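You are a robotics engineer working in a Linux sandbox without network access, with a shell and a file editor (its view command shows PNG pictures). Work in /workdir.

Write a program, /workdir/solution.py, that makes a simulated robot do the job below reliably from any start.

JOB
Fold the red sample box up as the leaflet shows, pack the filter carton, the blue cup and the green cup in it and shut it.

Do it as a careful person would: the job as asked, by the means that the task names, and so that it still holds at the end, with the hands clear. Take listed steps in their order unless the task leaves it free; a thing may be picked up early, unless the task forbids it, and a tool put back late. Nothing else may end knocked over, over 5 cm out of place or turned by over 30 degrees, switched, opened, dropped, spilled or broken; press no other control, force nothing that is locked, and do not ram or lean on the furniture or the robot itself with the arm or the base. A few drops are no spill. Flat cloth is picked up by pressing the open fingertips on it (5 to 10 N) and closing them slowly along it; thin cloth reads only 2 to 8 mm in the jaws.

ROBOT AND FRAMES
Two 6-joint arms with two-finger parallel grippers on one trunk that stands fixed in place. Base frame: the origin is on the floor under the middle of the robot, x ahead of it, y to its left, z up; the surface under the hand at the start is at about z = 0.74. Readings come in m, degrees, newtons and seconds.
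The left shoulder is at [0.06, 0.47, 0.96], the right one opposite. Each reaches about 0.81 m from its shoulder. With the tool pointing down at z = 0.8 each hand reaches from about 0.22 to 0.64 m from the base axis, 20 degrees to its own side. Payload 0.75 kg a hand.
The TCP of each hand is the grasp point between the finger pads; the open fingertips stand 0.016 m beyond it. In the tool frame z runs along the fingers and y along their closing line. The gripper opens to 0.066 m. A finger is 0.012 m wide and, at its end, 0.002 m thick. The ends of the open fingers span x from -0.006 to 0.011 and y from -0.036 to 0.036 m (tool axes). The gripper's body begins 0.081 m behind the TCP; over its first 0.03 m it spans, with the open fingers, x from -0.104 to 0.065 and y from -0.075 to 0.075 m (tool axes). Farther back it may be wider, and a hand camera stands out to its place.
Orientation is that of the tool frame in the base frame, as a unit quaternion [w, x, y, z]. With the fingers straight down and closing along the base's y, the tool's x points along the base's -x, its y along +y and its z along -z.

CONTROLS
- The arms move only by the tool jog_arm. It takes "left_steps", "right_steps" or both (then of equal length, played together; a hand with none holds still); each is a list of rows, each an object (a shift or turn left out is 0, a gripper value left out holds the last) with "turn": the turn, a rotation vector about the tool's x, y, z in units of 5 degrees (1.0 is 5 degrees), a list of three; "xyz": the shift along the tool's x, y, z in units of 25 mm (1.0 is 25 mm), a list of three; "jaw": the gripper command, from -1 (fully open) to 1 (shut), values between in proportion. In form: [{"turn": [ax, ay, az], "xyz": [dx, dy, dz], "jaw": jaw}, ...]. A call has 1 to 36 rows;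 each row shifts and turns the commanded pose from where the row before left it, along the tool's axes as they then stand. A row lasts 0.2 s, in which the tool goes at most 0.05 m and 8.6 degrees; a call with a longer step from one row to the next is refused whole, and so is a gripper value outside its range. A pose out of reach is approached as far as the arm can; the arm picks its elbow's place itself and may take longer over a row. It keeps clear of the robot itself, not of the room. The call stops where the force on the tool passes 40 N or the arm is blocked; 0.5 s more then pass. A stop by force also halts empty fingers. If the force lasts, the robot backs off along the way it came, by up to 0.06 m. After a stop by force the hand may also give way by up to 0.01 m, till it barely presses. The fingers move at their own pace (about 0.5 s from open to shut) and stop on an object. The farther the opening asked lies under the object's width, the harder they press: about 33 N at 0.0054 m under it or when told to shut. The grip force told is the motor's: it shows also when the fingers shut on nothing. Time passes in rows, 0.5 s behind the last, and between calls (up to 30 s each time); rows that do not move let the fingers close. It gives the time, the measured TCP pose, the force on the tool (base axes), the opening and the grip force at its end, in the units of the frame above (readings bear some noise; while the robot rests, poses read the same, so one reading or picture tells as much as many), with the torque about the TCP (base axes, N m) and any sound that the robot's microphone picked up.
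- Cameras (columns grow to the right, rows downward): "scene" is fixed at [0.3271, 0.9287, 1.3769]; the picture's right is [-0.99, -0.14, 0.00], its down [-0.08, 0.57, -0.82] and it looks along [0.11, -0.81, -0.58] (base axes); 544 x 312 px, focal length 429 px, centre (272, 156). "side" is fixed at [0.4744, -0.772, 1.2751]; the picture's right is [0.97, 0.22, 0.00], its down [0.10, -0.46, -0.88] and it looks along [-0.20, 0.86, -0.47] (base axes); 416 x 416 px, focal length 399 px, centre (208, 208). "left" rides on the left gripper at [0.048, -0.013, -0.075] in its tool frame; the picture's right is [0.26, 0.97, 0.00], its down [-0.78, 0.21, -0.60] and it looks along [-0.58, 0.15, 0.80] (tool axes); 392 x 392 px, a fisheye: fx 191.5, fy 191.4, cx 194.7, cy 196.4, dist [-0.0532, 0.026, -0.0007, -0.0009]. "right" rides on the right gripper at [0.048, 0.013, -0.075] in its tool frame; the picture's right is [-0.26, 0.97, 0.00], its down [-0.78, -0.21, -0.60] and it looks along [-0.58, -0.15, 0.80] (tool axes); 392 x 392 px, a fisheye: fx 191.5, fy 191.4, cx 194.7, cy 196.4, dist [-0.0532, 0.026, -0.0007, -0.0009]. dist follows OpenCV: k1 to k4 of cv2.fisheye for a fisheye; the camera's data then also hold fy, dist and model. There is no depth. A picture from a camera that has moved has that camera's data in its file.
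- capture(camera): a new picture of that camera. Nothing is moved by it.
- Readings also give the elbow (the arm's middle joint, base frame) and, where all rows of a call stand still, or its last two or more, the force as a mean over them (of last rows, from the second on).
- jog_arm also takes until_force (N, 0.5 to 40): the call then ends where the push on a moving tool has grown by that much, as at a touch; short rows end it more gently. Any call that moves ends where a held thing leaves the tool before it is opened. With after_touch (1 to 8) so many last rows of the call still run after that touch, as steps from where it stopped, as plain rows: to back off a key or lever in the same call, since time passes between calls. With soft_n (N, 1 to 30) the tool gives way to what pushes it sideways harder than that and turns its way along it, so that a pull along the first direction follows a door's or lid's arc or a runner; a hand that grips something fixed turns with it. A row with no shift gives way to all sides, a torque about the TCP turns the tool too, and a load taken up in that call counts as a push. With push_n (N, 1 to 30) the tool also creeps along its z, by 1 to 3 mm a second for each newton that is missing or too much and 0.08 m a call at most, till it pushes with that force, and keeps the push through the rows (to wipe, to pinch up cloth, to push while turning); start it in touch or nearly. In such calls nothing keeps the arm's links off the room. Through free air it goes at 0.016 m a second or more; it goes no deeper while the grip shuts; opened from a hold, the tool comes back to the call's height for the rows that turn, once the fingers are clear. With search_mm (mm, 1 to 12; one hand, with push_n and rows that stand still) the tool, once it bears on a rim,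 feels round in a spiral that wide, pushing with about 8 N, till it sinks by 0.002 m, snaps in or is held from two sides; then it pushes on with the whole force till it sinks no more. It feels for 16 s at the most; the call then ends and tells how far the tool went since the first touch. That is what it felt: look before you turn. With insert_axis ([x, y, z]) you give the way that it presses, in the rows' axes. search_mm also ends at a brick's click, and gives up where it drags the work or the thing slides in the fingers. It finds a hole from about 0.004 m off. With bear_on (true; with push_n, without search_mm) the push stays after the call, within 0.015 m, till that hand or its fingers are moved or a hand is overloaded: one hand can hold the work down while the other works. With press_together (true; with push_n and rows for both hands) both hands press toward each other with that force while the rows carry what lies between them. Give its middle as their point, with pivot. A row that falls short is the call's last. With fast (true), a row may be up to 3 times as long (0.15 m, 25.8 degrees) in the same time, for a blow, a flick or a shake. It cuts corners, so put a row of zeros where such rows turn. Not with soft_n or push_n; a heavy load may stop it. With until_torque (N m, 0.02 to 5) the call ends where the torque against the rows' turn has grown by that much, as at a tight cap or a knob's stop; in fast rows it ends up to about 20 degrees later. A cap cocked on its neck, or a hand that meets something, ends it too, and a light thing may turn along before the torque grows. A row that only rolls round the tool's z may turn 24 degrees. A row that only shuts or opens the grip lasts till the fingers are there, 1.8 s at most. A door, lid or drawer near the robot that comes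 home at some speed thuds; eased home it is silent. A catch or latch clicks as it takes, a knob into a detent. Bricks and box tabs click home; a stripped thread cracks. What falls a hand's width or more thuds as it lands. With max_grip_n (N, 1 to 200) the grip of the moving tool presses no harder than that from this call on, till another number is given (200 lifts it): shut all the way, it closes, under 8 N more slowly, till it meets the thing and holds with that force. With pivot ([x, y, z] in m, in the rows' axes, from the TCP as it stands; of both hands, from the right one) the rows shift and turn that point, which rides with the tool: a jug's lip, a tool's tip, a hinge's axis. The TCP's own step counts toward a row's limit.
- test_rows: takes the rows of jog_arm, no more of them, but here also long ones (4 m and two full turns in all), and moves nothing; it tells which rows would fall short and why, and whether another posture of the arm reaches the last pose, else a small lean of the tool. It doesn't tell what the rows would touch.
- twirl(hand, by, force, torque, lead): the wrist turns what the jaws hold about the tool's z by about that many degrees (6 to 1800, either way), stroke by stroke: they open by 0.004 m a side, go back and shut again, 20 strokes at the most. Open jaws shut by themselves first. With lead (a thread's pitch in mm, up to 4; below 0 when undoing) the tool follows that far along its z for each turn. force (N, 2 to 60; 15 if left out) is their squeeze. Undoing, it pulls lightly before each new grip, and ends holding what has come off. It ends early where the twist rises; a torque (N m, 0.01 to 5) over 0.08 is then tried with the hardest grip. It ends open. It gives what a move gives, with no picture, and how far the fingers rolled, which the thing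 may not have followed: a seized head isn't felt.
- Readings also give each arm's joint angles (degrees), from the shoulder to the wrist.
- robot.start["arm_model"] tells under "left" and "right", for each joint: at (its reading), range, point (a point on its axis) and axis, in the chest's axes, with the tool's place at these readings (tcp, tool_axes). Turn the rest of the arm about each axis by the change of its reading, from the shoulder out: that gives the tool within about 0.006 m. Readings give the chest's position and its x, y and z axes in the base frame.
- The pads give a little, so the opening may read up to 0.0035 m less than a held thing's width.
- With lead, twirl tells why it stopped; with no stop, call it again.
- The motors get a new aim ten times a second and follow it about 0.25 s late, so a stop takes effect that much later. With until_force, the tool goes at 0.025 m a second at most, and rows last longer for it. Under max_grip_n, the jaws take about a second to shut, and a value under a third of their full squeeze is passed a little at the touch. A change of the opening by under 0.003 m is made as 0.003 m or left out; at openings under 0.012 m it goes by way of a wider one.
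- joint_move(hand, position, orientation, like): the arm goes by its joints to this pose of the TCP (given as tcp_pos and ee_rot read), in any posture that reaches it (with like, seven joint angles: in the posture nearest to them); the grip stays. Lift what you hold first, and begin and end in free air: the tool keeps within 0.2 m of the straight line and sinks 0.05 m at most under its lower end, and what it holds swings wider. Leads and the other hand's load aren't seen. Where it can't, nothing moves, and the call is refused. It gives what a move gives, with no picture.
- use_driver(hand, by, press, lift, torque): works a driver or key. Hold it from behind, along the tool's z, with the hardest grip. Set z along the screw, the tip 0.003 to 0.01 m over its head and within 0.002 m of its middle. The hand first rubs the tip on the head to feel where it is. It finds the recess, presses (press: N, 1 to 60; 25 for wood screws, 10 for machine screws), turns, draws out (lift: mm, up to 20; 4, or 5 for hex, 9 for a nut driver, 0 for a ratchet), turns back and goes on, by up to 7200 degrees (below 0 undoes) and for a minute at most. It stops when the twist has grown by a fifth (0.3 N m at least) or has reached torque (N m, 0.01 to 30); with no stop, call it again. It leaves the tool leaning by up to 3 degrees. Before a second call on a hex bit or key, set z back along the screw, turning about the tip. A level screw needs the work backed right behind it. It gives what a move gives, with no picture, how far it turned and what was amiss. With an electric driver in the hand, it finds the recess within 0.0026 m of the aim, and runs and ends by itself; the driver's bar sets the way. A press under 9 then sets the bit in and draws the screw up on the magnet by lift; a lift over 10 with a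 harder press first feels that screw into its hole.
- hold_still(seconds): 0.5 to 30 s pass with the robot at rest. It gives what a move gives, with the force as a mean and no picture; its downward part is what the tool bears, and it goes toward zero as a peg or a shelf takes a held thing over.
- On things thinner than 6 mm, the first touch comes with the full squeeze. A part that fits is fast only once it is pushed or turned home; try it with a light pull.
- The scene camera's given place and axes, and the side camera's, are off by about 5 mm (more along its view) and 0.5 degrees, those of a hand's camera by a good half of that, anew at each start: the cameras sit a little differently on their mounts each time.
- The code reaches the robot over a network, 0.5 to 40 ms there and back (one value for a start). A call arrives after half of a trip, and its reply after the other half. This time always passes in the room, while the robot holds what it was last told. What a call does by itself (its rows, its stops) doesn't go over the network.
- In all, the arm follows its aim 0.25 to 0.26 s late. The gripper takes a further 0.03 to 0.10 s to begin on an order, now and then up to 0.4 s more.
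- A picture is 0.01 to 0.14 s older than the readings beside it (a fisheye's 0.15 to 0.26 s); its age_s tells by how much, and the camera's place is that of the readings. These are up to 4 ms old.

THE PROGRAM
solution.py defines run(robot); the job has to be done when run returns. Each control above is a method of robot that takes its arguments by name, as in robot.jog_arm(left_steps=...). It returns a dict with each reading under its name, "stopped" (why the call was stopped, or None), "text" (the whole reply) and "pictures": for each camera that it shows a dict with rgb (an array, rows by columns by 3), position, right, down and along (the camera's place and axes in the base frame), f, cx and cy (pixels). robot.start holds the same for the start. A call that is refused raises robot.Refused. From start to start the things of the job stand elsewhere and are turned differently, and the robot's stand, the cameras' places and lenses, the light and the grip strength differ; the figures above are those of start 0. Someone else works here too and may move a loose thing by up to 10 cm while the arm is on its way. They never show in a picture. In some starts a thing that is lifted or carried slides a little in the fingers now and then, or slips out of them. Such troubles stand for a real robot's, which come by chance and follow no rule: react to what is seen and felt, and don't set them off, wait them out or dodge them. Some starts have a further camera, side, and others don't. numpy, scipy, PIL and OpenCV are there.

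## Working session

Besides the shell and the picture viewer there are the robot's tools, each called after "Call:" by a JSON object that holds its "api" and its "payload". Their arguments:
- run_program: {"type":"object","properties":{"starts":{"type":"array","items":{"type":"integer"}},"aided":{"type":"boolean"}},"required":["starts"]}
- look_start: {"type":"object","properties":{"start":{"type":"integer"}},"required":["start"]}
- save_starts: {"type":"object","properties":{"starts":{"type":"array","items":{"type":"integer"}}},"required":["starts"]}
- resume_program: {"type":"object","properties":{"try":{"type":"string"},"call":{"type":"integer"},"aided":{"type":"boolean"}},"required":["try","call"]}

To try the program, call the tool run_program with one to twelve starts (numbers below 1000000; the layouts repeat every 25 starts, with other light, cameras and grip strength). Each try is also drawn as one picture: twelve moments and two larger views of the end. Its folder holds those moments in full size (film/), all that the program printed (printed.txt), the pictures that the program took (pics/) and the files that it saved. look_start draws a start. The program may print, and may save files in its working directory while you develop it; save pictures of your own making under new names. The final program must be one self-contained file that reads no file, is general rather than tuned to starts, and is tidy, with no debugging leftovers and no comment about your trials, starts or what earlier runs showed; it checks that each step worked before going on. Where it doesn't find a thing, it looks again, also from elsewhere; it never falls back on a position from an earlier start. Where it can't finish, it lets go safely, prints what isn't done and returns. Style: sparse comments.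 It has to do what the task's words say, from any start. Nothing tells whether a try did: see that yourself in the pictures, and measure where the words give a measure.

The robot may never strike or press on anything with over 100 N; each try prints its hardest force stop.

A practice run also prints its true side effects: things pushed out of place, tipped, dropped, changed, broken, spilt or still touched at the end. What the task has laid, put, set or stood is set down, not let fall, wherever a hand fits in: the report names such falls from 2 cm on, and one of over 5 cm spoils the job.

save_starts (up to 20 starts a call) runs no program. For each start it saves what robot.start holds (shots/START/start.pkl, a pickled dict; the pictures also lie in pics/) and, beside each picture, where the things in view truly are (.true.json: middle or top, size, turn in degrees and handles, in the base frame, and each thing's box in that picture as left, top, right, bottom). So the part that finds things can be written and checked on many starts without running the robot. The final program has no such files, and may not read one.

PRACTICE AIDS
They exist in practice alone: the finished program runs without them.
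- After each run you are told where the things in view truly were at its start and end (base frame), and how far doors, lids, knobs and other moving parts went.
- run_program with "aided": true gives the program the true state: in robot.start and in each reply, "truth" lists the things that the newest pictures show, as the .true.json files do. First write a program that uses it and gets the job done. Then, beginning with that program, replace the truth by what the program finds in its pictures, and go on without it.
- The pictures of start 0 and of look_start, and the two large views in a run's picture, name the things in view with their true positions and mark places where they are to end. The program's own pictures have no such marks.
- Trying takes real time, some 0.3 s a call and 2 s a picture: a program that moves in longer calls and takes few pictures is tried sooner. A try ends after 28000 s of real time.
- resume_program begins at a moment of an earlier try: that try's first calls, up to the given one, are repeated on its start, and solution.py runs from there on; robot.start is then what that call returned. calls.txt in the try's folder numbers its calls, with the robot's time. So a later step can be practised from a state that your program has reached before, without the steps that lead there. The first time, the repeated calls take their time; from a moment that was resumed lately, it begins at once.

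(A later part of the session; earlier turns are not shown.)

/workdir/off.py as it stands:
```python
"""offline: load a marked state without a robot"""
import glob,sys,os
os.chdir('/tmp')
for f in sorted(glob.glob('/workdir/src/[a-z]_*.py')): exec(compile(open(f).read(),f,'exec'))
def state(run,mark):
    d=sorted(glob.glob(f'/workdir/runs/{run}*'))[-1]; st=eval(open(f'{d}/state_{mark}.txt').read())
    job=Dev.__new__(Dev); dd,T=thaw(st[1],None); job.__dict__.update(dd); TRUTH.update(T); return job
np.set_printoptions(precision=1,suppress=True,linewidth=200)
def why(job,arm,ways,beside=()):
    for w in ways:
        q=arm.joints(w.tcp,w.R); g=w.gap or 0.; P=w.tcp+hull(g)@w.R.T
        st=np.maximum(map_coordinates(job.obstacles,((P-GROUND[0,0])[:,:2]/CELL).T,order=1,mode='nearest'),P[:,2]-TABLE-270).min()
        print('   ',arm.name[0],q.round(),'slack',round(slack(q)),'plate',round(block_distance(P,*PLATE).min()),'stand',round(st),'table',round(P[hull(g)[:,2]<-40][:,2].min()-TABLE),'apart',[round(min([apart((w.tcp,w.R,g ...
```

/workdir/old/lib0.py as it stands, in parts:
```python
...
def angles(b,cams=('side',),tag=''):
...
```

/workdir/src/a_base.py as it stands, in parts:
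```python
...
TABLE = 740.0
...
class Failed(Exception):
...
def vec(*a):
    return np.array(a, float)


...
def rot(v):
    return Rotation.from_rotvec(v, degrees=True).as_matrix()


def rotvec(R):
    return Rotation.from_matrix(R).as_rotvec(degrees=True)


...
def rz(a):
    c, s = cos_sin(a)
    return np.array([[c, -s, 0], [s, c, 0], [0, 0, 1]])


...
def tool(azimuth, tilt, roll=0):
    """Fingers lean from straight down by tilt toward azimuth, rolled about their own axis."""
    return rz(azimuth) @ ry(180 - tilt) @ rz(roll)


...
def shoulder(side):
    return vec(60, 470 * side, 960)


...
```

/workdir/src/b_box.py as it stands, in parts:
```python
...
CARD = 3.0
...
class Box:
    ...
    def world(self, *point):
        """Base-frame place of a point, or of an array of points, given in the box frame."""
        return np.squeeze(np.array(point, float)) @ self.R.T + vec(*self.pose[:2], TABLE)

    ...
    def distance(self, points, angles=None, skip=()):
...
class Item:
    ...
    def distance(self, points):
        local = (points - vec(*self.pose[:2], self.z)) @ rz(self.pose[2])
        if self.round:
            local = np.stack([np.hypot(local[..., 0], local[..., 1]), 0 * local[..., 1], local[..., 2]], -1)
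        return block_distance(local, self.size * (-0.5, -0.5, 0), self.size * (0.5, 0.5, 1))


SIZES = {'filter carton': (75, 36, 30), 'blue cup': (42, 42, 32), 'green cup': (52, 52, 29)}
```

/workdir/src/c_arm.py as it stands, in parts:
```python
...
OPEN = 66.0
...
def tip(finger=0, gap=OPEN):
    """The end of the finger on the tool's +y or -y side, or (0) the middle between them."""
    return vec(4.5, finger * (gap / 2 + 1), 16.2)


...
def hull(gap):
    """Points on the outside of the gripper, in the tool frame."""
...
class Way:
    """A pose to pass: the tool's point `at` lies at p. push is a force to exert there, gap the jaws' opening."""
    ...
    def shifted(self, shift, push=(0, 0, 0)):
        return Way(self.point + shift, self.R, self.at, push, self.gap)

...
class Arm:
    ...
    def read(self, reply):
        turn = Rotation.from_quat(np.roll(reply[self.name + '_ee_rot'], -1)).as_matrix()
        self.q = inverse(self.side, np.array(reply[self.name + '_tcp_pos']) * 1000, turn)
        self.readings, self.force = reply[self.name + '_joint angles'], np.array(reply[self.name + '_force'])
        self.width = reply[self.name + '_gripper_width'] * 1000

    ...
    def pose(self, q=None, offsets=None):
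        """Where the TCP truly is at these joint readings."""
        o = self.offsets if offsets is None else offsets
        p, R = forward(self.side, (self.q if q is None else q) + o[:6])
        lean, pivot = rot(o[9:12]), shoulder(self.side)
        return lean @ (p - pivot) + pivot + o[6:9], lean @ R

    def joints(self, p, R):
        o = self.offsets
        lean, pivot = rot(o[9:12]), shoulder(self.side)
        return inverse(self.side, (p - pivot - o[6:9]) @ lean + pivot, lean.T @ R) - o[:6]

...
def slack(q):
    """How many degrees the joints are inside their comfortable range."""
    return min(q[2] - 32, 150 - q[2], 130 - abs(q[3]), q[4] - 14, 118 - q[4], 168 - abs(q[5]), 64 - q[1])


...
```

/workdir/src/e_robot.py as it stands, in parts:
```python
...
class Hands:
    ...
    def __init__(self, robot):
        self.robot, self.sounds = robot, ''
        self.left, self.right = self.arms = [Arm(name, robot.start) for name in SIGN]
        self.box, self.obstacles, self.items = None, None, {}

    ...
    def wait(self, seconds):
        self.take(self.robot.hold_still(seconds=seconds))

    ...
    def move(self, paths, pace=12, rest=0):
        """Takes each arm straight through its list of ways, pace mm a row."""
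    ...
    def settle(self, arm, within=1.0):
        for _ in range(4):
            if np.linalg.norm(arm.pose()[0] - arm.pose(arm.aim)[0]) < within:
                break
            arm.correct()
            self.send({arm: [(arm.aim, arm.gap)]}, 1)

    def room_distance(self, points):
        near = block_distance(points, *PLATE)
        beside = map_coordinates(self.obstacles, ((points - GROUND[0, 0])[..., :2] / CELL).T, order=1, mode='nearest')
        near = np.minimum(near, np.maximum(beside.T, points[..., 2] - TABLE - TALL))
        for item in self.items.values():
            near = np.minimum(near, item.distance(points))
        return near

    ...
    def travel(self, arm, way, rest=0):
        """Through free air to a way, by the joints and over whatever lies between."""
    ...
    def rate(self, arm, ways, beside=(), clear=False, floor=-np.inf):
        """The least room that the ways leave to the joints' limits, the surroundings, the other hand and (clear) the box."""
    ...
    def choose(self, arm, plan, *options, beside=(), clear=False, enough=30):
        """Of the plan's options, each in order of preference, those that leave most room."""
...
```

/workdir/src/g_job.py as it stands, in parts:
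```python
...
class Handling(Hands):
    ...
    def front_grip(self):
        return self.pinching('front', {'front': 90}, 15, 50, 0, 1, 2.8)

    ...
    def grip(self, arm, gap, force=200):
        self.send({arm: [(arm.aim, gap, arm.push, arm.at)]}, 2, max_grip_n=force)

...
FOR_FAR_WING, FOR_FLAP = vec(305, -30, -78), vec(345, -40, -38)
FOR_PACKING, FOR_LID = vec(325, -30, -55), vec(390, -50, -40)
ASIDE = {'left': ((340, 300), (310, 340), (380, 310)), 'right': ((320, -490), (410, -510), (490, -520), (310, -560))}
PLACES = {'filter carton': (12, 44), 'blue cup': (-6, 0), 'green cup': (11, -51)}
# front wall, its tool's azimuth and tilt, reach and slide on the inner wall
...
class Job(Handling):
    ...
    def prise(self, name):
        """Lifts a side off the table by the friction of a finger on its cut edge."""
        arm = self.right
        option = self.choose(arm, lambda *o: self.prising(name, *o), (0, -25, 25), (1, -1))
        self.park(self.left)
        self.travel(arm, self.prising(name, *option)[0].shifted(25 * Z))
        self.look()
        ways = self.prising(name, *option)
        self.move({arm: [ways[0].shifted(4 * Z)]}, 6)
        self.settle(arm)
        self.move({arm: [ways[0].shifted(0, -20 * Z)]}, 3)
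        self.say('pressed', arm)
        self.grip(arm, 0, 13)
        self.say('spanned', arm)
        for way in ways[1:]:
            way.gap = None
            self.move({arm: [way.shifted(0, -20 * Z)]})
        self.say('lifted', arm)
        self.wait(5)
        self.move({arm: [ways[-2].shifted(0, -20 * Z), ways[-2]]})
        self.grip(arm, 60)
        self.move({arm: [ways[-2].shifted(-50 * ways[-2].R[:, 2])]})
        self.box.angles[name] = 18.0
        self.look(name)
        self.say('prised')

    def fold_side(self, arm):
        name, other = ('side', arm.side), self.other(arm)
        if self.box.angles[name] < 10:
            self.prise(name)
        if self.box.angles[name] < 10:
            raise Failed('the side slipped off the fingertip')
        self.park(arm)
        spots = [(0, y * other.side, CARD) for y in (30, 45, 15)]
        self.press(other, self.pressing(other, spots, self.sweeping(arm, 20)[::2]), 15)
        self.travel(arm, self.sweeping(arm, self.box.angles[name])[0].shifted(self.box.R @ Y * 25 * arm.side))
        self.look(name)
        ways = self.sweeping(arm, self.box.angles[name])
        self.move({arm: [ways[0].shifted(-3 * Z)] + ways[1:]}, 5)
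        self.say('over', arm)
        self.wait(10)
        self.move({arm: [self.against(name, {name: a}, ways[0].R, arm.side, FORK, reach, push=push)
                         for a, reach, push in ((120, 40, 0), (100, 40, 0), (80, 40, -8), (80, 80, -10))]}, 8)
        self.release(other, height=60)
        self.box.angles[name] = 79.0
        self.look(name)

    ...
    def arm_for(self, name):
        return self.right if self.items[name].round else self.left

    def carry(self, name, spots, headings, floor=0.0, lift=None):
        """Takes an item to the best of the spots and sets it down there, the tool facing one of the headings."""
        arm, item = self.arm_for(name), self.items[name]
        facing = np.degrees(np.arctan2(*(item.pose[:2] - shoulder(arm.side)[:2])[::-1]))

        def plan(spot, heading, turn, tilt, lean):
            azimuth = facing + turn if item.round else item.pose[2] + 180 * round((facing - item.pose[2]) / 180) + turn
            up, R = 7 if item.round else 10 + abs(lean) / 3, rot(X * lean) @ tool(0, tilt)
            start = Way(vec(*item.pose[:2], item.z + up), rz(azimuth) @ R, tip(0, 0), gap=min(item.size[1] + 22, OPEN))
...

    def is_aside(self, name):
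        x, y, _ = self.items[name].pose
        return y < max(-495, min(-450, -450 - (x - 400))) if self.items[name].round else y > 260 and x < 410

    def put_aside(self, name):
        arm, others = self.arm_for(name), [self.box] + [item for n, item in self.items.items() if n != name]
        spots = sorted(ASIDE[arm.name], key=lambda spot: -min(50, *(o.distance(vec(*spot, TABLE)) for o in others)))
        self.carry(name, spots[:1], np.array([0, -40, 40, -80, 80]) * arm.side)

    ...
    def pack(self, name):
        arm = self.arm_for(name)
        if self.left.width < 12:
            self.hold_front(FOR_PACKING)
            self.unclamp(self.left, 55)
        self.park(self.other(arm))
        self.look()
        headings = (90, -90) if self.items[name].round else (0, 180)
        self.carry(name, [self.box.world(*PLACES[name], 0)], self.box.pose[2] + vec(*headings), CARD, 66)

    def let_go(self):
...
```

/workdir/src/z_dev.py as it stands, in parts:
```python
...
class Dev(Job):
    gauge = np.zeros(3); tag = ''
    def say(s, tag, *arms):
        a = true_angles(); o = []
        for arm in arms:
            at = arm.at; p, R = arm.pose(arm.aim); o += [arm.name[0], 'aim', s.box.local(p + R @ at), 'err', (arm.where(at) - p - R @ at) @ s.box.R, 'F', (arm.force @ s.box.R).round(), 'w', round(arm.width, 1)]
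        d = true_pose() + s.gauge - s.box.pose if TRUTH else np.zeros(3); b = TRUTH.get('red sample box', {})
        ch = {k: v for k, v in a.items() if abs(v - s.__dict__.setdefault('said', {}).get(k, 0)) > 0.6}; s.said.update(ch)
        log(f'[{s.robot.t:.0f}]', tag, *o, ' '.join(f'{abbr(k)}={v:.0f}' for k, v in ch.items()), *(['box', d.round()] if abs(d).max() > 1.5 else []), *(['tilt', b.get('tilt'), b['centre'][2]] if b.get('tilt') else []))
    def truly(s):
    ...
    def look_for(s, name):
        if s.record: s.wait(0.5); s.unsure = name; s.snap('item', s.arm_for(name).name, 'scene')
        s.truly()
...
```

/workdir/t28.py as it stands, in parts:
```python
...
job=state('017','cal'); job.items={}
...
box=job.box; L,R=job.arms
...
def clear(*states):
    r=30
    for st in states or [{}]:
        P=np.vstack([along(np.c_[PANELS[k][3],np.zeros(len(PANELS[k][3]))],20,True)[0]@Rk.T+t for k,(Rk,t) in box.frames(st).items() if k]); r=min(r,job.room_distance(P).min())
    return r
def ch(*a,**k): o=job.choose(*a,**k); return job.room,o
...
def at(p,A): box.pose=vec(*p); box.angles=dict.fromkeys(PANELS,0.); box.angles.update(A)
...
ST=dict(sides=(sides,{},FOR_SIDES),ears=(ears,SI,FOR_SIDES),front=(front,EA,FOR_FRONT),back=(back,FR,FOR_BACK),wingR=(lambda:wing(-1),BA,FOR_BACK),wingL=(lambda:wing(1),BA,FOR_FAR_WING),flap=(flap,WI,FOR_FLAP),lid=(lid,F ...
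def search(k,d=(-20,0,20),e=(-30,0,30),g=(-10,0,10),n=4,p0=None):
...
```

```bash
cd /workdir; python3 - <<'E'
import re
s=open('src/g_job.py').read()
a=s.index("    def carry(self, name"); b=s.index("    def is_aside")
new='''    def carrying(self, name, spot, heading, turn, tilt, lean):
        """The ways over an item, round it, and with it set down on the spot."""
        arm, item = self.arm_for(name), self.items[name]
        facing = np.degrees(np.arctan2(*(item.pose[:2] - shoulder(arm.side)[:2])[::-1]))
        azimuth = turn + (facing if item.round else item.pose[2] + 180 * round((facing - item.pose[2]) / 180))
        up, R, width = 7 if item.round else 12 + abs(lean) / 4, rot(X * lean) @ tool(0, tilt), item.size[1]
        start = Way(vec(*item.pose[:2], item.z + up), rz(azimuth) @ R, tip(0, 0), gap=min(width + 22, OPEN))
        end = Way(spot + Z * (up + 1), rz(heading) @ R, tip(0, 0), gap=width + (4 if item.round else 8 + abs(lean) / 3))
        return [start.shifted(-55 * start.R[:, 2]), start, end]

    def pick_up(self, name, spot, headings):
        """Grips an item in a way in which it can be set down on the spot, the tool facing one of the headings."""
        arm = self.arm_for(name)
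        plan = functools.partial(self.carrying, name, spot)
        turns, leans = ((0, 30, -30, 60, -60, 90, -90), (0,)) if self.items[name].round else ((0, 180), (0, 12, -12, 22, -22))
        for _ in range(3):
            self.in_hand = name
            option = self.choose(arm, plan, headings, turns, (0, 15, -15, 30, -30, 42), leans, enough=15)
            self.in_hand = None
            before = plan(*option)[0]
            self.travel(arm, before)
            self.look_for(name)
            above, start, end = plan(*option)
            if np.linalg.norm(above.tcp - before.tcp) < 12:
                break
        self.move({arm: [above.shifted(10 * start.R[:, 2]), start]}, 8)
        self.settle(arm)
        self.grip(arm, 0, 10)
        self.say('got', arm)
        if not -14 < arm.width - self.items[name].size[1] < 3 + abs(option[-1]) / 3:
            raise Failed(f'the jaws missed the {name}')
        arm.carrying, start.gap = True, None
        return start, end

    def carry(self, name, spot, headings, beside=None):
        """Carries an item low over the table to the spot; from beside it, if given, over the wall of the box."""
        arm, item = self.arm_for(name), self.items[name]
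        start, end = self.pick_up(name, spot, headings)
        opening, end.gap = end.gap, None
        near = end.shifted(0 if beside is None else beside)
        path = np.linspace(start.point, near.point, 30)
        lift = 9 if all(o.distance(path).min() > 55 for o in self.items.values() if o is not item) else 42
        ways = [start.shifted(lift * Z), near.shifted(lift * Z)]
        if beside is not None:
            ways += [near.shifted(62 * Z), end.shifted(62 * Z), end.shifted(38 * Z)]
        self.move({arm: ways}, 14)
        self.settle(arm)
        self.move({arm: [end]}, 6, 1)
        self.say('down', arm)
        arm.carrying = False
        self.grip(arm, opening)
        item.pose[:2], item.z = spot[:2], spot[2]
        item.pose[2] += rotvec(end.R @ start.R.T)[2]
        self.move({arm: [end.shifted(-65 * end.R[:, 2])]})
        self.grip(arm, OPEN)
        self.look_for(name)

'''
s=s[:a]+new+s[b:]
s=s.replace("self.carry(name, spots[:1], np.array","self.carry(name, vec(*spots[0], TABLE), np.array")
s=s.replace("""        headings = (90, -90) if self.items[name].round else (0, 180)
        self.carry(name, [self.box.world(*PLACES[name], 0)], self.box.pose[2] + vec(*headings), CARD, 66)
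""","""        (x, y), headings = PLACES[name], vec(90, -90) if self.items[name].round else vec(0, 180)
        self.carry(name, self.box.world(x, y, CARD), self.box.pose[2] + headings, self.box.R @ vec(10 - x, 150 * arm.side - y, 0))
""")
s=s.replace("{'filter carton': (12, 44), 'blue cup': (-6, 0), 'green cup': (11, -51)}","{'filter carton': (12, 45), 'blue cup': (-10, -2), 'green cup': (13, -53)}")
open('src/g_job.py','w').write(s)
s=open('src/e_robot.py').read()
s=s.replace("self.box, self.obstacles, self.items = None, None, {}","self.box, self.obstacles, self.items, self.in_hand = None, None, {}, None")
s=s.replace("""        for item in self.items.values():
            near = np.minimum(near, item.distance(points))
""","""        for name, item in self.items.items():
            if name != self.in_hand:
                near = np.minimum(near, item.distance(points))
""")
open('src/e_robot.py','w').write(s)
s=open('src/z_dev.py').read()
s=s.replace("gauge = np.zeros(3); tag = ''","gauge = np.zeros(3); tag = ''; in_hand = None")
open('src/z_dev.py','w').write(s)
E
cat > t36.py <<'E'
import sys; sys.path.insert(0,'/workdir')
from t28 import *
def pack():
    yield clear(); yield job.rate(L,[job.front_grip()])
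    for name,p in (('filter carton',(340,300,0)),('blue cup',(410,-510,0)),('green cup',(320,-490,0))):
        job.items={name:Item(name,SIZES[name],p)}; job.in_hand=name; arm=job.arm_for(name); x,y=PLACES[name]; rnd=job.items[name].round
        def plan(*o):
            W=job.carrying(name,box.world(x,y,3),*o); n=W[2].shifted(box.R@vec(10-x,150*arm.side-y,0)); return W[:2]+[n.shifted(9*Z),n.shifted(62*Z),W[2].shifted(62*Z),W[2]]
        r,o=ch(arm,plan,box.pose[2]+(vec(90,-90) if rnd else vec(0,180)),(0,30,-30,60,-60,90,-90) if rnd else (0,180),(0,15,-15),(0,))
        W=plan(*o); W=[Way(W[1].tcp+(W[2].tcp-W[1].tcp)*t+9*Z,W[1].R@rot(rotvec(W[1].R.T@W[2].R)*t),gap=45.) for t in np.linspace(0,1,9)]+W[2:-1]
        yield r; yield o[2]+50; yield min(box.distance(w.tcp+hull(45.)@w.R.T).min() for w in W)
    job.items={}
ST['pack']=(pack,FL,vec(320,-30,-25))
search('pack',d=(-15,0,15),e=(-25,0,25),g=(-12,0,12),n=10)
E
ls /tmp/maps.pkl && python3 t36.py 2>&1 | tail -12
```

```text
/tmp/maps.pkl
    pack [320.  -5. -13.] [18. 14. 30. 50. 19. 28. 50. 31. 21. 50. 34.]
    pack [335.  -5. -13.] [12. 28. 30. 50. 19. 26. 50. 31. 21. 50. 34.]
    pack [335. -55. -25.] [30. 30. 11. 50. 19. 27. 50. 16. 30. 35. 10.]
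    pack [335. -30. -13.] [30. 28. 25. 50. 19. 30. 50. 31. 28. 35.  9.]
    pack [335. -55. -13.] [30. 28. 15. 50. 19. 30. 50. 31. 30. 35.  9.]
    pack [305.  -5. -13.] [21.  8. 30. 50. 19. 26. 50. 31. 25. 35.  8.]
    pack [320. -30. -13.] [30. 14. 28. 50. 19. 30. 50. 31. 30. 35.  6.]
    pack [320. -55. -13.] [30. 14. 19. 50. 19. 30. 50. 30. 30. 35.  6.]
    pack [335.  -5. -25.] [30. 30.  6. 50. 19. 25. 50. 20. 21. 50. 34.]
    pack [320. -30. -25.] [30. 27. 18. 50. 19. 15. 50. 15. 23. 35.  5.]
```

```bash
cd /workdir; sed -i 's/leans, enough=15)/leans, clear=True, enough=15)/; s/FOR_PACKING, FOR_LID = vec(325, -30, -55)/FOR_PACKING, FOR_LID = vec(332, -12, -17)/' src/g_job.py; sed -i 's/(0,15,-15),(0,))/(0,15,-15),(0,),clear=True,enough=15)/; s/^search.*/search("pack",d=(-6,0,6),e=(-10,0,10),g=(-3,0,3),n=27,p0=(332,-12,-17))/' t36.py; python3 t36.py 2>&1 | tail -27 | grep -n . | grep "332. -12. -17\|^[1-4]:"; ./go 18 067_start7 15
```

```text
1:    pack [338. -22. -14.] [30. 30. 11. 50. 19.  7. 50. 31.  7. 35.  9.]
2:    pack [332. -22. -14.] [30. 26. 11. 50. 19.  7. 50. 31.  7. 35.  8.]
3:    pack [338. -12. -14.] [22. 30. 11. 50. 19.  7. 50. 31.  7. 35. 10.]
4:    pack [332.  -2. -17.] [21. 29. 11. 50. 19.  7. 50. 31.  7. 35.  7.]
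14:    pack [332. -12. -17.] [30. 29. 11. 50. 19.  7. 50. 31.  7. 35.  5.]
runs/067_start7 MARK 15 534
```

```bash
cd /workdir; cat > t37.py <<'E'
import sys; sys.path.insert(0,'/workdir')
from t28 import *
at(FOR_PACKING,FL)
for name,p in (('blue cup',(410,-510,0)),('green cup',(320,-490,0)),('green cup',(490,-520,0)),('green cup',(310,-560,0))):
    job.items={name:Item(name,SIZES[name],p)}; job.in_hand=name; arm=R; x,y=PLACES[name]
    for o in itertools.product(box.pose[2]+vec(90,-90),(0,60,-60),(0,-15),(0,)):
        W=job.carrying(name,box.world(x,y,3),*o); n=W[2].shifted(box.R@vec(10-x,150*arm.side-y,0)); W=W[:2]+[n.shifted(9*Z),n.shifted(62*Z),W[2].shifted(62*Z),W[2]]
        P=[Way(W[1].tcp+(W[2].tcp-W[1].tcp)*t+9*Z,W[1].R@rot(rotvec(W[1].R.T@W[2].R)*t),gap=45.) for t in np.linspace(0,1,9)]+W[2:-1]
        print(name,p,np.round(o),round(job.rate(arm,W,clear=True)),[round(slack(arm.joints(w.tcp,w.R))) for w in W],[round(box.distance(w.tcp+hull(45.)@w.R.T).min()) for w in P][-7:],round(min(slack(arm.joints(w.tcp,w.R)) for w in P)))
E
python3 t37.py 2>&1 | awk '$0 !~ /\] -[0-9]+ \[/' | cut -c1-170
```

```text
blue cup (410, -510, 0) [73.  0.  0.  0.] 7 [31, 22, 29, 37, 20, 14] [56, 32, 54, 41, 38, 56, 31] 20
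blue cup (410, -510, 0) [73. 60.  0.  0.] 7 [31, 21, 29, 37, 20, 14] [54, 41, 61, 41, 38, 56, 31] 20
blue cup (410, -510, 0) [ 73. -60.   0.   0.] 7 [31, 21, 29, 37, 20, 14] [81, 33, 43, 41, 38, 56, 31] 20
blue cup (410, -510, 0) [-107.  -60.    0.    0.] 2 [31, 21, 9, 9, 1, 1] [108, 77, 58, 45, 43, 55, 31] 1
blue cup (410, -510, 0) [-107.  -60.  -15.    0.] 3 [41, 34, 7, 16, 6, 7] [132, 101, 80, 51, 52, 56, 30] 6
green cup (320, -490, 0) [73.  0.  0.  0.] 2 [12, 11, 29, 37, 28, 22] [67, 44, 61, 41, 38, 56, 34] 10
green cup (320, -490, 0) [ 73.   0. -15.   0.] 7 [27, 23, 28, 34, 17, 11] [36, 5, 39, 25, 19, 54, 33] 17
green cup (320, -490, 0) [73. 60.  0.  0.] 2 [11, 10, 29, 37, 28, 22] [67, 56, 69, 41, 38, 56, 34] 10
green cup (320, -490, 0) [ 73.  60. -15.   0.] 7 [20, 17, 28, 34, 17, 11] [33, 27, 49, 25, 19, 54, 33] 17
green cup (320, -490, 0) [ 73. -60.   0.   0.] 2 [11, 10, 29, 37, 28, 22] [83, 46, 50, 41, 38, 56, 34] 10
green cup (320, -490, 0) [ 73. -60. -15.   0.] 7 [20, 17, 28, 34, 17, 11] [61, 8, 29, 25, 19, 54, 33] 17
green cup (320, -490, 0) [-107.  -60.    0.    0.] 2 [11, 10, 9, 9, 5, 5] [116, 86, 65, 45, 43, 55, 34] 5
green cup (490, -520, 0) [73.  0.  0.  0.] 2 [36, 29, 29, 37, 28, 22] [49, 22, 47, 41, 38, 56, 34] 25
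green cup (490, -520, 0) [ 73.   0. -15.   0.] 7 [23, 20, 28, 34, 17, 11] [25, 2, 28, 25, 19, 54, 33] 17
green cup (490, -520, 0) [73. 60.  0.  0.] 2 [36, 29, 29, 37, 28, 22] [45, 28, 55, 41, 38, 56, 34] 25
green cup (490, -520, 0) [ 73.  60. -15.   0.] 7 [29, 24, 28, 34, 17, 11] [12, 11, 39, 25, 19, 54, 33] 17
green cup (490, -520, 0) [ 73. -60.   0.   0.] 2 [36, 29, 29, 37, 28, 22] [82, 22, 37, 41, 38, 56, 34] 25
green cup (490, -520, 0) [ 73. -60. -15.   0.] 7 [29, 24, 28, 34, 17, 11] [70, 2, 17, 25, 19, 54, 33] 17
green cup (490, -520, 0) [-107.  -60.    0.    0.] 2 [36, 29, 9, 9, 5, 5] [101, 69, 52, 45, 43, 55, 34] 5
green cup (310, -560, 0) [73.  0.  0.  0.] 2 [13, 12, 29, 37, 28, 22] [92, 56, 55, 41, 38, 56, 34] 8
green cup (310, -560, 0) [ 73.   0. -15.   0.] 7 [28, 24, 28, 34, 17, 11] [63, 21, 34, 25, 19, 54, 33] 17
green cup (310, -560, 0) [73. 60.  0.  0.] 2 [12, 11, 29, 37, 28, 22] [89, 58, 66, 41, 38, 56, 34] 8
green cup (310, -560, 0) [ 73.  60. -15.   0.] 7 [21, 18, 28, 34, 17, 11] [58, 21, 44, 25, 19, 54, 33] 16
green cup (310, -560, 0) [ 73. -60.   0.   0.] 2 [12, 11, 29, 37, 28, 22] [117, 56, 46, 41, 38, 56, 34] 7
green cup (310, -560, 0) [ 73. -60. -15.   0.] 7 [21, 18, 28, 34, 17, 11] [100, 26, 26, 25, 19, 54, 33] 16
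green cup (310, -560, 0) [-107.  -60.    0.    0.] 2 [12, 11, 9, 9, 5, 5] [141, 100, 69, 45, 43, 55, 34] 5
```

```bash
cd /workdir; df -h . | tail -1; du -sh runs; sed -i "s/leans, clear=True, enough=15)/leans, enough=15)/; s/'green cup': (13, -53)/'green cup': (11, -53)/; s/150 \* arm.side - y/165 * arm.side - y/" src/g_job.py
python3 - <<'E'
s=open('/workdir/src/g_job.py').read()
s=s.replace("""        if self.box.angles[name] < 10:
            self.prise(name)
        if self.box.angles[name] < 10:
""","""        for _ in range(3):
            if self.box.angles[name] < 10:
                self.prise(name)
        if self.box.angles[name] < 10:
""")
s=s.replace("""        for way in ways[1:]:
            way.gap = None
            self.move({arm: [way.shifted(0, -20 * Z)]})
        self.say('lifted', arm)
        self.wait(5)
        self.move({arm: [ways[-2].shifted(0, -20 * Z), ways[-2]]})
        self.grip(arm, 60)
        self.move({arm: [ways[-2].shifted(-50 * ways[-2].R[:, 2])]})
""","""        for way in ways[1:]:
            way.gap = None
            self.move({arm: [way.shifted(0, -20 * Z)]})
            self.say('prising', arm)
            if arm.width < 40:
                break
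        else:
            self.wait(5)
            way = ways[-2]
        self.move({arm: [way.shifted(0, -20 * Z), way]})
        self.grip(arm, 60)
        self.move({arm: [way.shifted(-50 * way.R[:, 2])]})
""")
open('/workdir/src/g_job.py','w').write(s)
E
./go 18 067_start7 15
```

```text
/dev/vda        252G  3.0G   79G   4% /
1.6G	runs
runs/067_start7 MARK 15 534
```

Call:
{"api": "resume_program", "payload": {"try": "067_start7", "call": 534, "aided": true}}

```text
start 7: the program ran to its end; ended at 1031 s after 137 calls; force stops 0; side effects: none; picture: runs/068_start7/film.png
truly, at the start (base frame, m): red sample box middle [0.358, -0.106, 0.741], turned -98.0 degrees; filter carton middle [0.352, 0.176, 0.755], turned -148.0 degrees; red sample box inside top [0.359, -0.106, 0.743], turned -98.0 degrees; blue cup middle [0.311, -0.347, 0.756], turned -165.0 degrees; green cup middle [0.459, -0.377, 0.754], turned 50.0 degrees; red sample box left side middle [0.375, 0.009, 0.741], turned to 0.0 degrees (shut 90.0, open 0.0); red sample box left front ear middle [0.286, 0.022, 0.741], turned to -0.0 degrees (shut 90.0, open 0.0); red sample box left back ear middle [0.462, -0.004, 0.741], turned to 0.0 degrees (shut 90.0, open 0.0); red sample box front wall middle [0.27, -0.093, 0.741], turned to -0.0 degrees (shut 90.0, open 0.0); red sample box wall top middle [0.242, -0.089, 0.741], turned to -0.0 degrees (shut 90.0, open 0.0); red sample box back wall middle [0.445, -0.119, 0.741], turned to -0.0 degrees (shut 90.0, open 0.0); red sample box inner wall middle [0.215, -0.085, 0.741], turned to -0.0 degrees (shut 90.0, open 0.0); red sample box left lid wing middle [0.546, -0.028, 0.741], turned to 0.0 degrees (shut 90.0,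 open 0.0); red sample box lid middle [0.528, -0.132, 0.741], turned to -0.0 degrees (shut 90.0, open 0.0); red sample box right side middle [0.34, -0.221, 0.741], turned to 0.0 degrees (shut 90.0, open 0.0); red sample box right front ear middle [0.251, -0.208, 0.741], turned to -0.0 degrees (shut 90.0, open 0.0)
truly, at the end (base frame, m): red sample box middle [0.396, -0.057, 0.741], turned -127.0 degrees; red sample box wall top middle [0.347, -0.02, 0.791], turned to 81.7 degrees (shut 90.0, open 0.0); red sample box lid middle [0.401, -0.061, 0.792], turned to 91.1 degrees (shut 90.0, open 0.0); red sample box left lid wing middle [0.452, 0.011, 0.774], turned to 87.7 degrees (shut 90.0, open 0.0); red sample box lid flap middle [0.354, -0.025, 0.774], turned to 88.4 degrees (shut 90.0, open 0.0); red sample box front wall middle [0.344, -0.018, 0.766], turned to 89.5 degrees (shut 90.0, open 0.0); red sample box inner wall middle [0.35, -0.022, 0.767], turned to 97.3 degrees (shut 90.0, open 0.0); red sample box left front ear middle [0.385, 0.03, 0.766], turned to 89.6 degrees (shut 90.0, open 0.0); red sample box left side middle [0.451, 0.016, 0.766], turned to 89.1 degrees (shut 90.0, open 0.0); red sample box left back ear middle [0.483, -0.042, 0.766], turned to 89.4 degrees (shut 90.0, open 0.0); red sample box back wall middle [0.448, -0.096, 0.766], turned to 87.3 degrees (shut 90.0, open 0.0); red sample box right lid wing middle [0.346, -0.129, 0.774], turned to 87.7 degrees (shut 90.0, open 0.0); red sample box right side middle [0.34, -0.13, 0.766], turned to 89.1 degrees (shut 90.0, open 0.0); red sample box right back ear middle [0.405, -0.145, 0.766], turned to 89.4 degrees (shut 90.0, open 0.0); box leaflet middle [0.616, 0.305, 0.873], turned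 -101.0 degrees
truly, parts that move: red sample box left side turns from 90 (shut) to 0 (open) degrees: 0 at the start, 0 to 141.6 on the way, 89.1 at the end; red sample box left front ear turns from 90 (shut) to 0 (open) degrees: -0 at the start, -14.7 to 145.4 on the way, 89.6 at the end; red sample box left back ear turns from 90 (shut) to 0 (open) degrees: 0 at the start, -14.6 to 146 on the way, 89.4 at the end; red sample box front wall turns from 90 (shut) to 0 (open) degrees: -0 at the start, -0 to 91.4 on the way, 89.5 at the end; red sample box wall top turns from 90 (shut) to 0 (open) degrees: -0 at the start, -0 to 98.1 on the way, 81.7 at the end; red sample box back wall turns from 90 (shut) to 0 (open) degrees: -0 at the start, -0.2 to 90.5 on the way, 87.3 at the end; red sample box inner wall turns from 90 (shut) to 0 (open) degrees: -0 at the start, -0 to 109.3 on the way, 97.3 at the end; red sample box left lid wing turns from 90 (shut) to 0 (open) degrees: 0 at the start, -0.1 to 143.6 on the way, 87.7 at the end
```

```bash
cd /workdir; W=200 ./L . 068; python3 show.py side,right,left -t item,pack -c 4 -s 380 -k -12:; cat runs/068_start7/printed.txt | head
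```

```text
== 068_start7
STEP 15 pack the filter carton
align right
choice left [np.float64(-17.079690203195625), 0, 0, 0] 15
[866] got l aim [-78.1, 303.4, 28.2] err [0.7, 0.2, 0.1] F [-1.0, -1.0, 3.0] w 35.3 inner=98
[878] down l aim [12.0, 45.0, 16.0] err [-0.2, 0.1, -0.4] F [1.0, -2.0, 5.0] w 35.3 
[883] done 
STEP 16 pack the blue cup
choice right [np.float64(72.92030979680437), 0, 0, 0] 15
[898] got r aim [224.3, -452.6, 23.2] err [-0.5, 0.6, 0.7] F [-6.0, -1.0, 3.0] w 34.2 
[914] down r aim [-10.0, -2.0, 11.0] err [-0.1, -0.7, -0.4] F [0.0, 1.0, 7.0] w 32.8 
[919] done 
STEP 17 pack the green cup
choice right [np.float64(72.92030979680437), 0, 0, 0] 15
[932] got r aim [126.7, -460.1, 7.0] err [-0.3, -0.7, -0.7] F [0.0, -0.0, 3.0] w 45.4 
[944] down r aim [11.0, -53.0, 11.0] err [-0.1, -1.1, -1.3] F [0.0, -0.0, 6.0] w 40.7 
[949] done 
STEP 18 shut the lid
[963] clamped l aim [-61.3, 45.5, 32.7] err [1.3, -1.7, 2.0] F [-8.0, 8.0, -0.0] w 8.3 inner=98
[988] wedged r aim [83.8, -30.0, 141.9] err [3.0, 1.5, 5.1] F [5.0, 13.0, 3.0] w 22.0 flap=130 lid=8 beL=88 back=78
[1000] alone r aim [44.7, -30.0, 141.1] err [-0.3, 1.1, 3.8] F [1.0, 4.0, -1.0] w 22.0 inner=97 flap=133 lid=12 beL=90 back=90 beR=90
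[1008] down r aim [-46.0, -29.8, 74.0] err [-0.2, -0.3, -1.1] F [-4.0, 6.0, 0.0] w 22.3 flap=134 wR=87 lid=77
choice left [-90, 30, 0] 2.2
align left
STOP stopped in row 8 (right hand): the held thing left the tool; the commanded pose is now the measured one
[1023] let go l aim [-12.7, 50.0, 73.6] err [3.3, 4.6, 4.2] F [0.0, 0.0, -3.0] w 0.0 flap=95 beL=89 back=87 wL=87 box [6.0, -2.0, 3.0]
[1028] home l aim [-16.0, 54.2, 71.0] err [0.8, -1.8, 2.5] F [-20.0, 0.0, 2.0] w 0.0 flap=88 sL=89 lid=91 box [6.0, -2.0, 3.0]
[1031] done sR=89
END 671 1030.8 real 86usage: show.py [-h] [-c C] [-s S] [-p P P P P] [-r R] [-k K] [-t T] [-m] cams
show.py: error: argument -k: expected one argument
```

View /workdir/v/a.png

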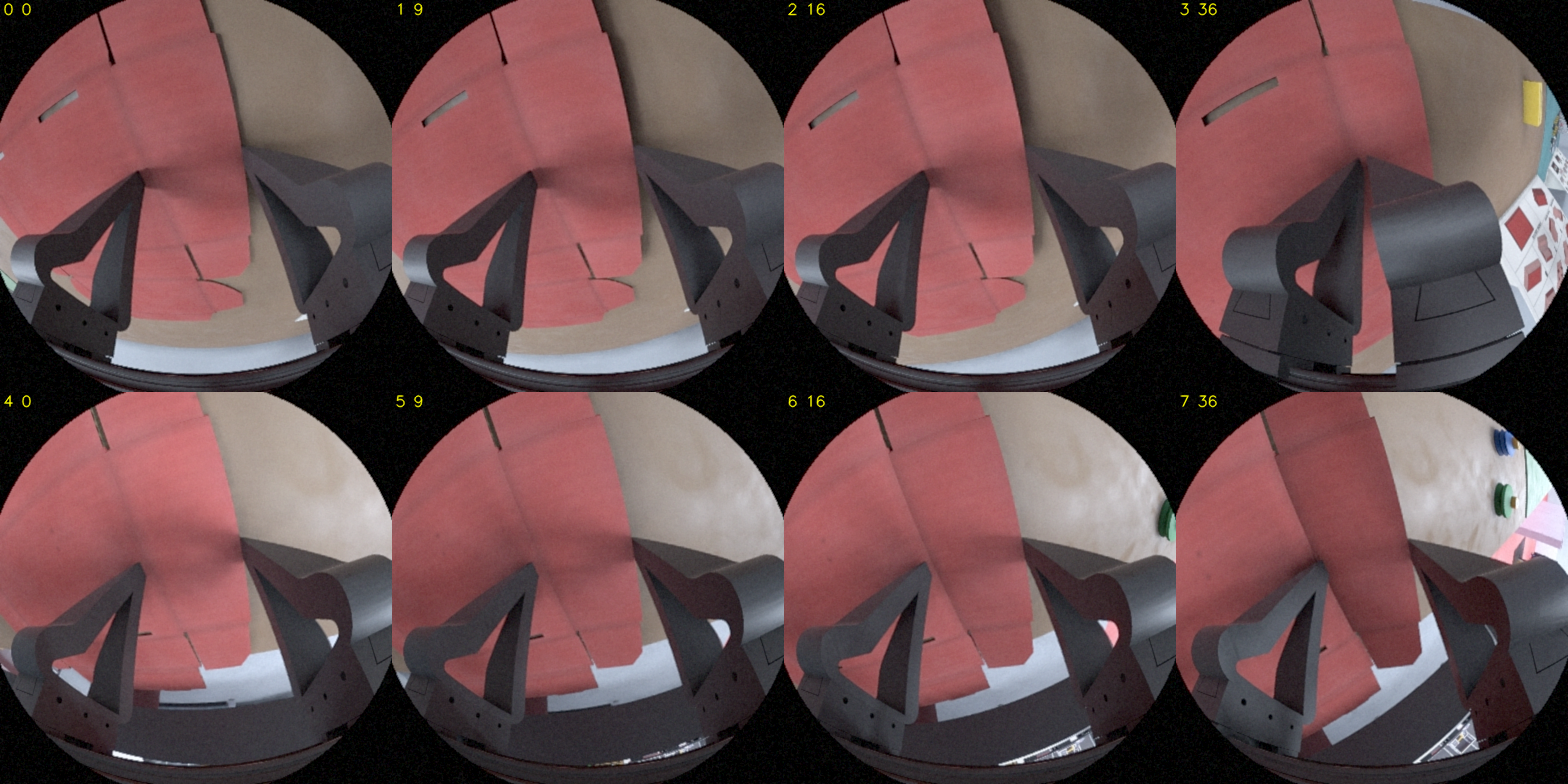

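```bash
cd /workdir; python3 show.py side,right,left,scene -t item,shut -c 4 -s 380 -k=-12: -p 30 0 40 190
```

```text
(no output)
```

View /workdir/v/a.png

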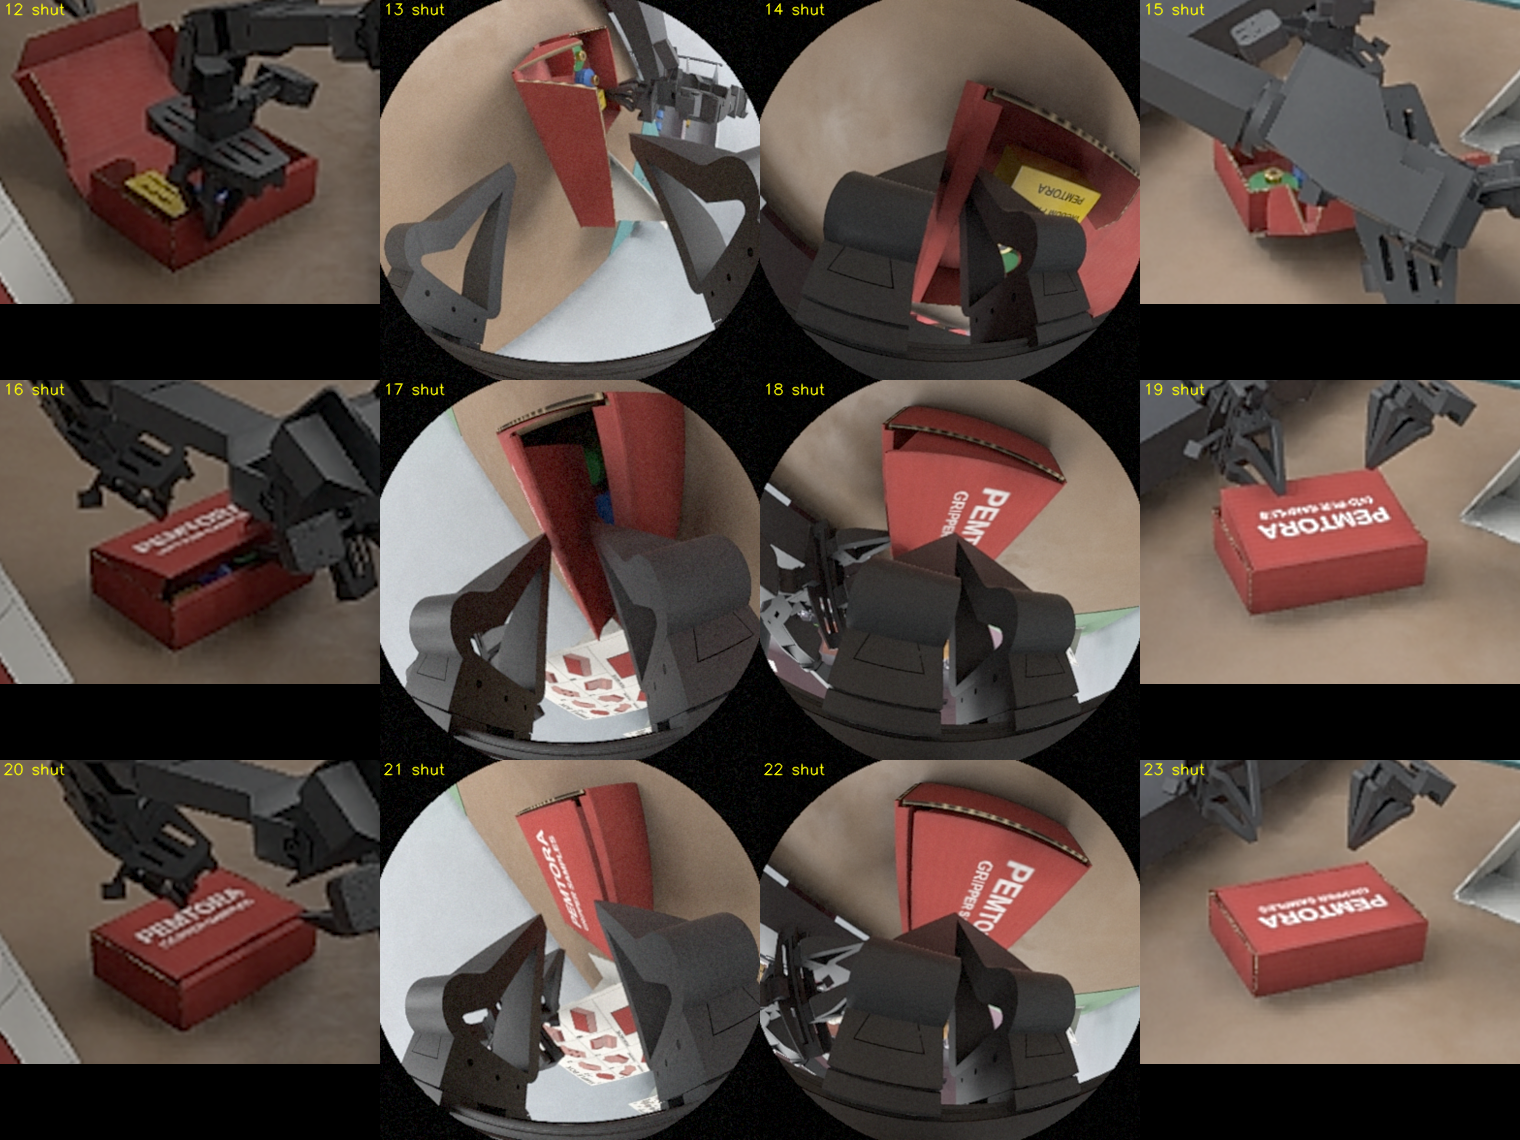

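```bash
cd /workdir; ./go 18
```

```text
(no output)
```

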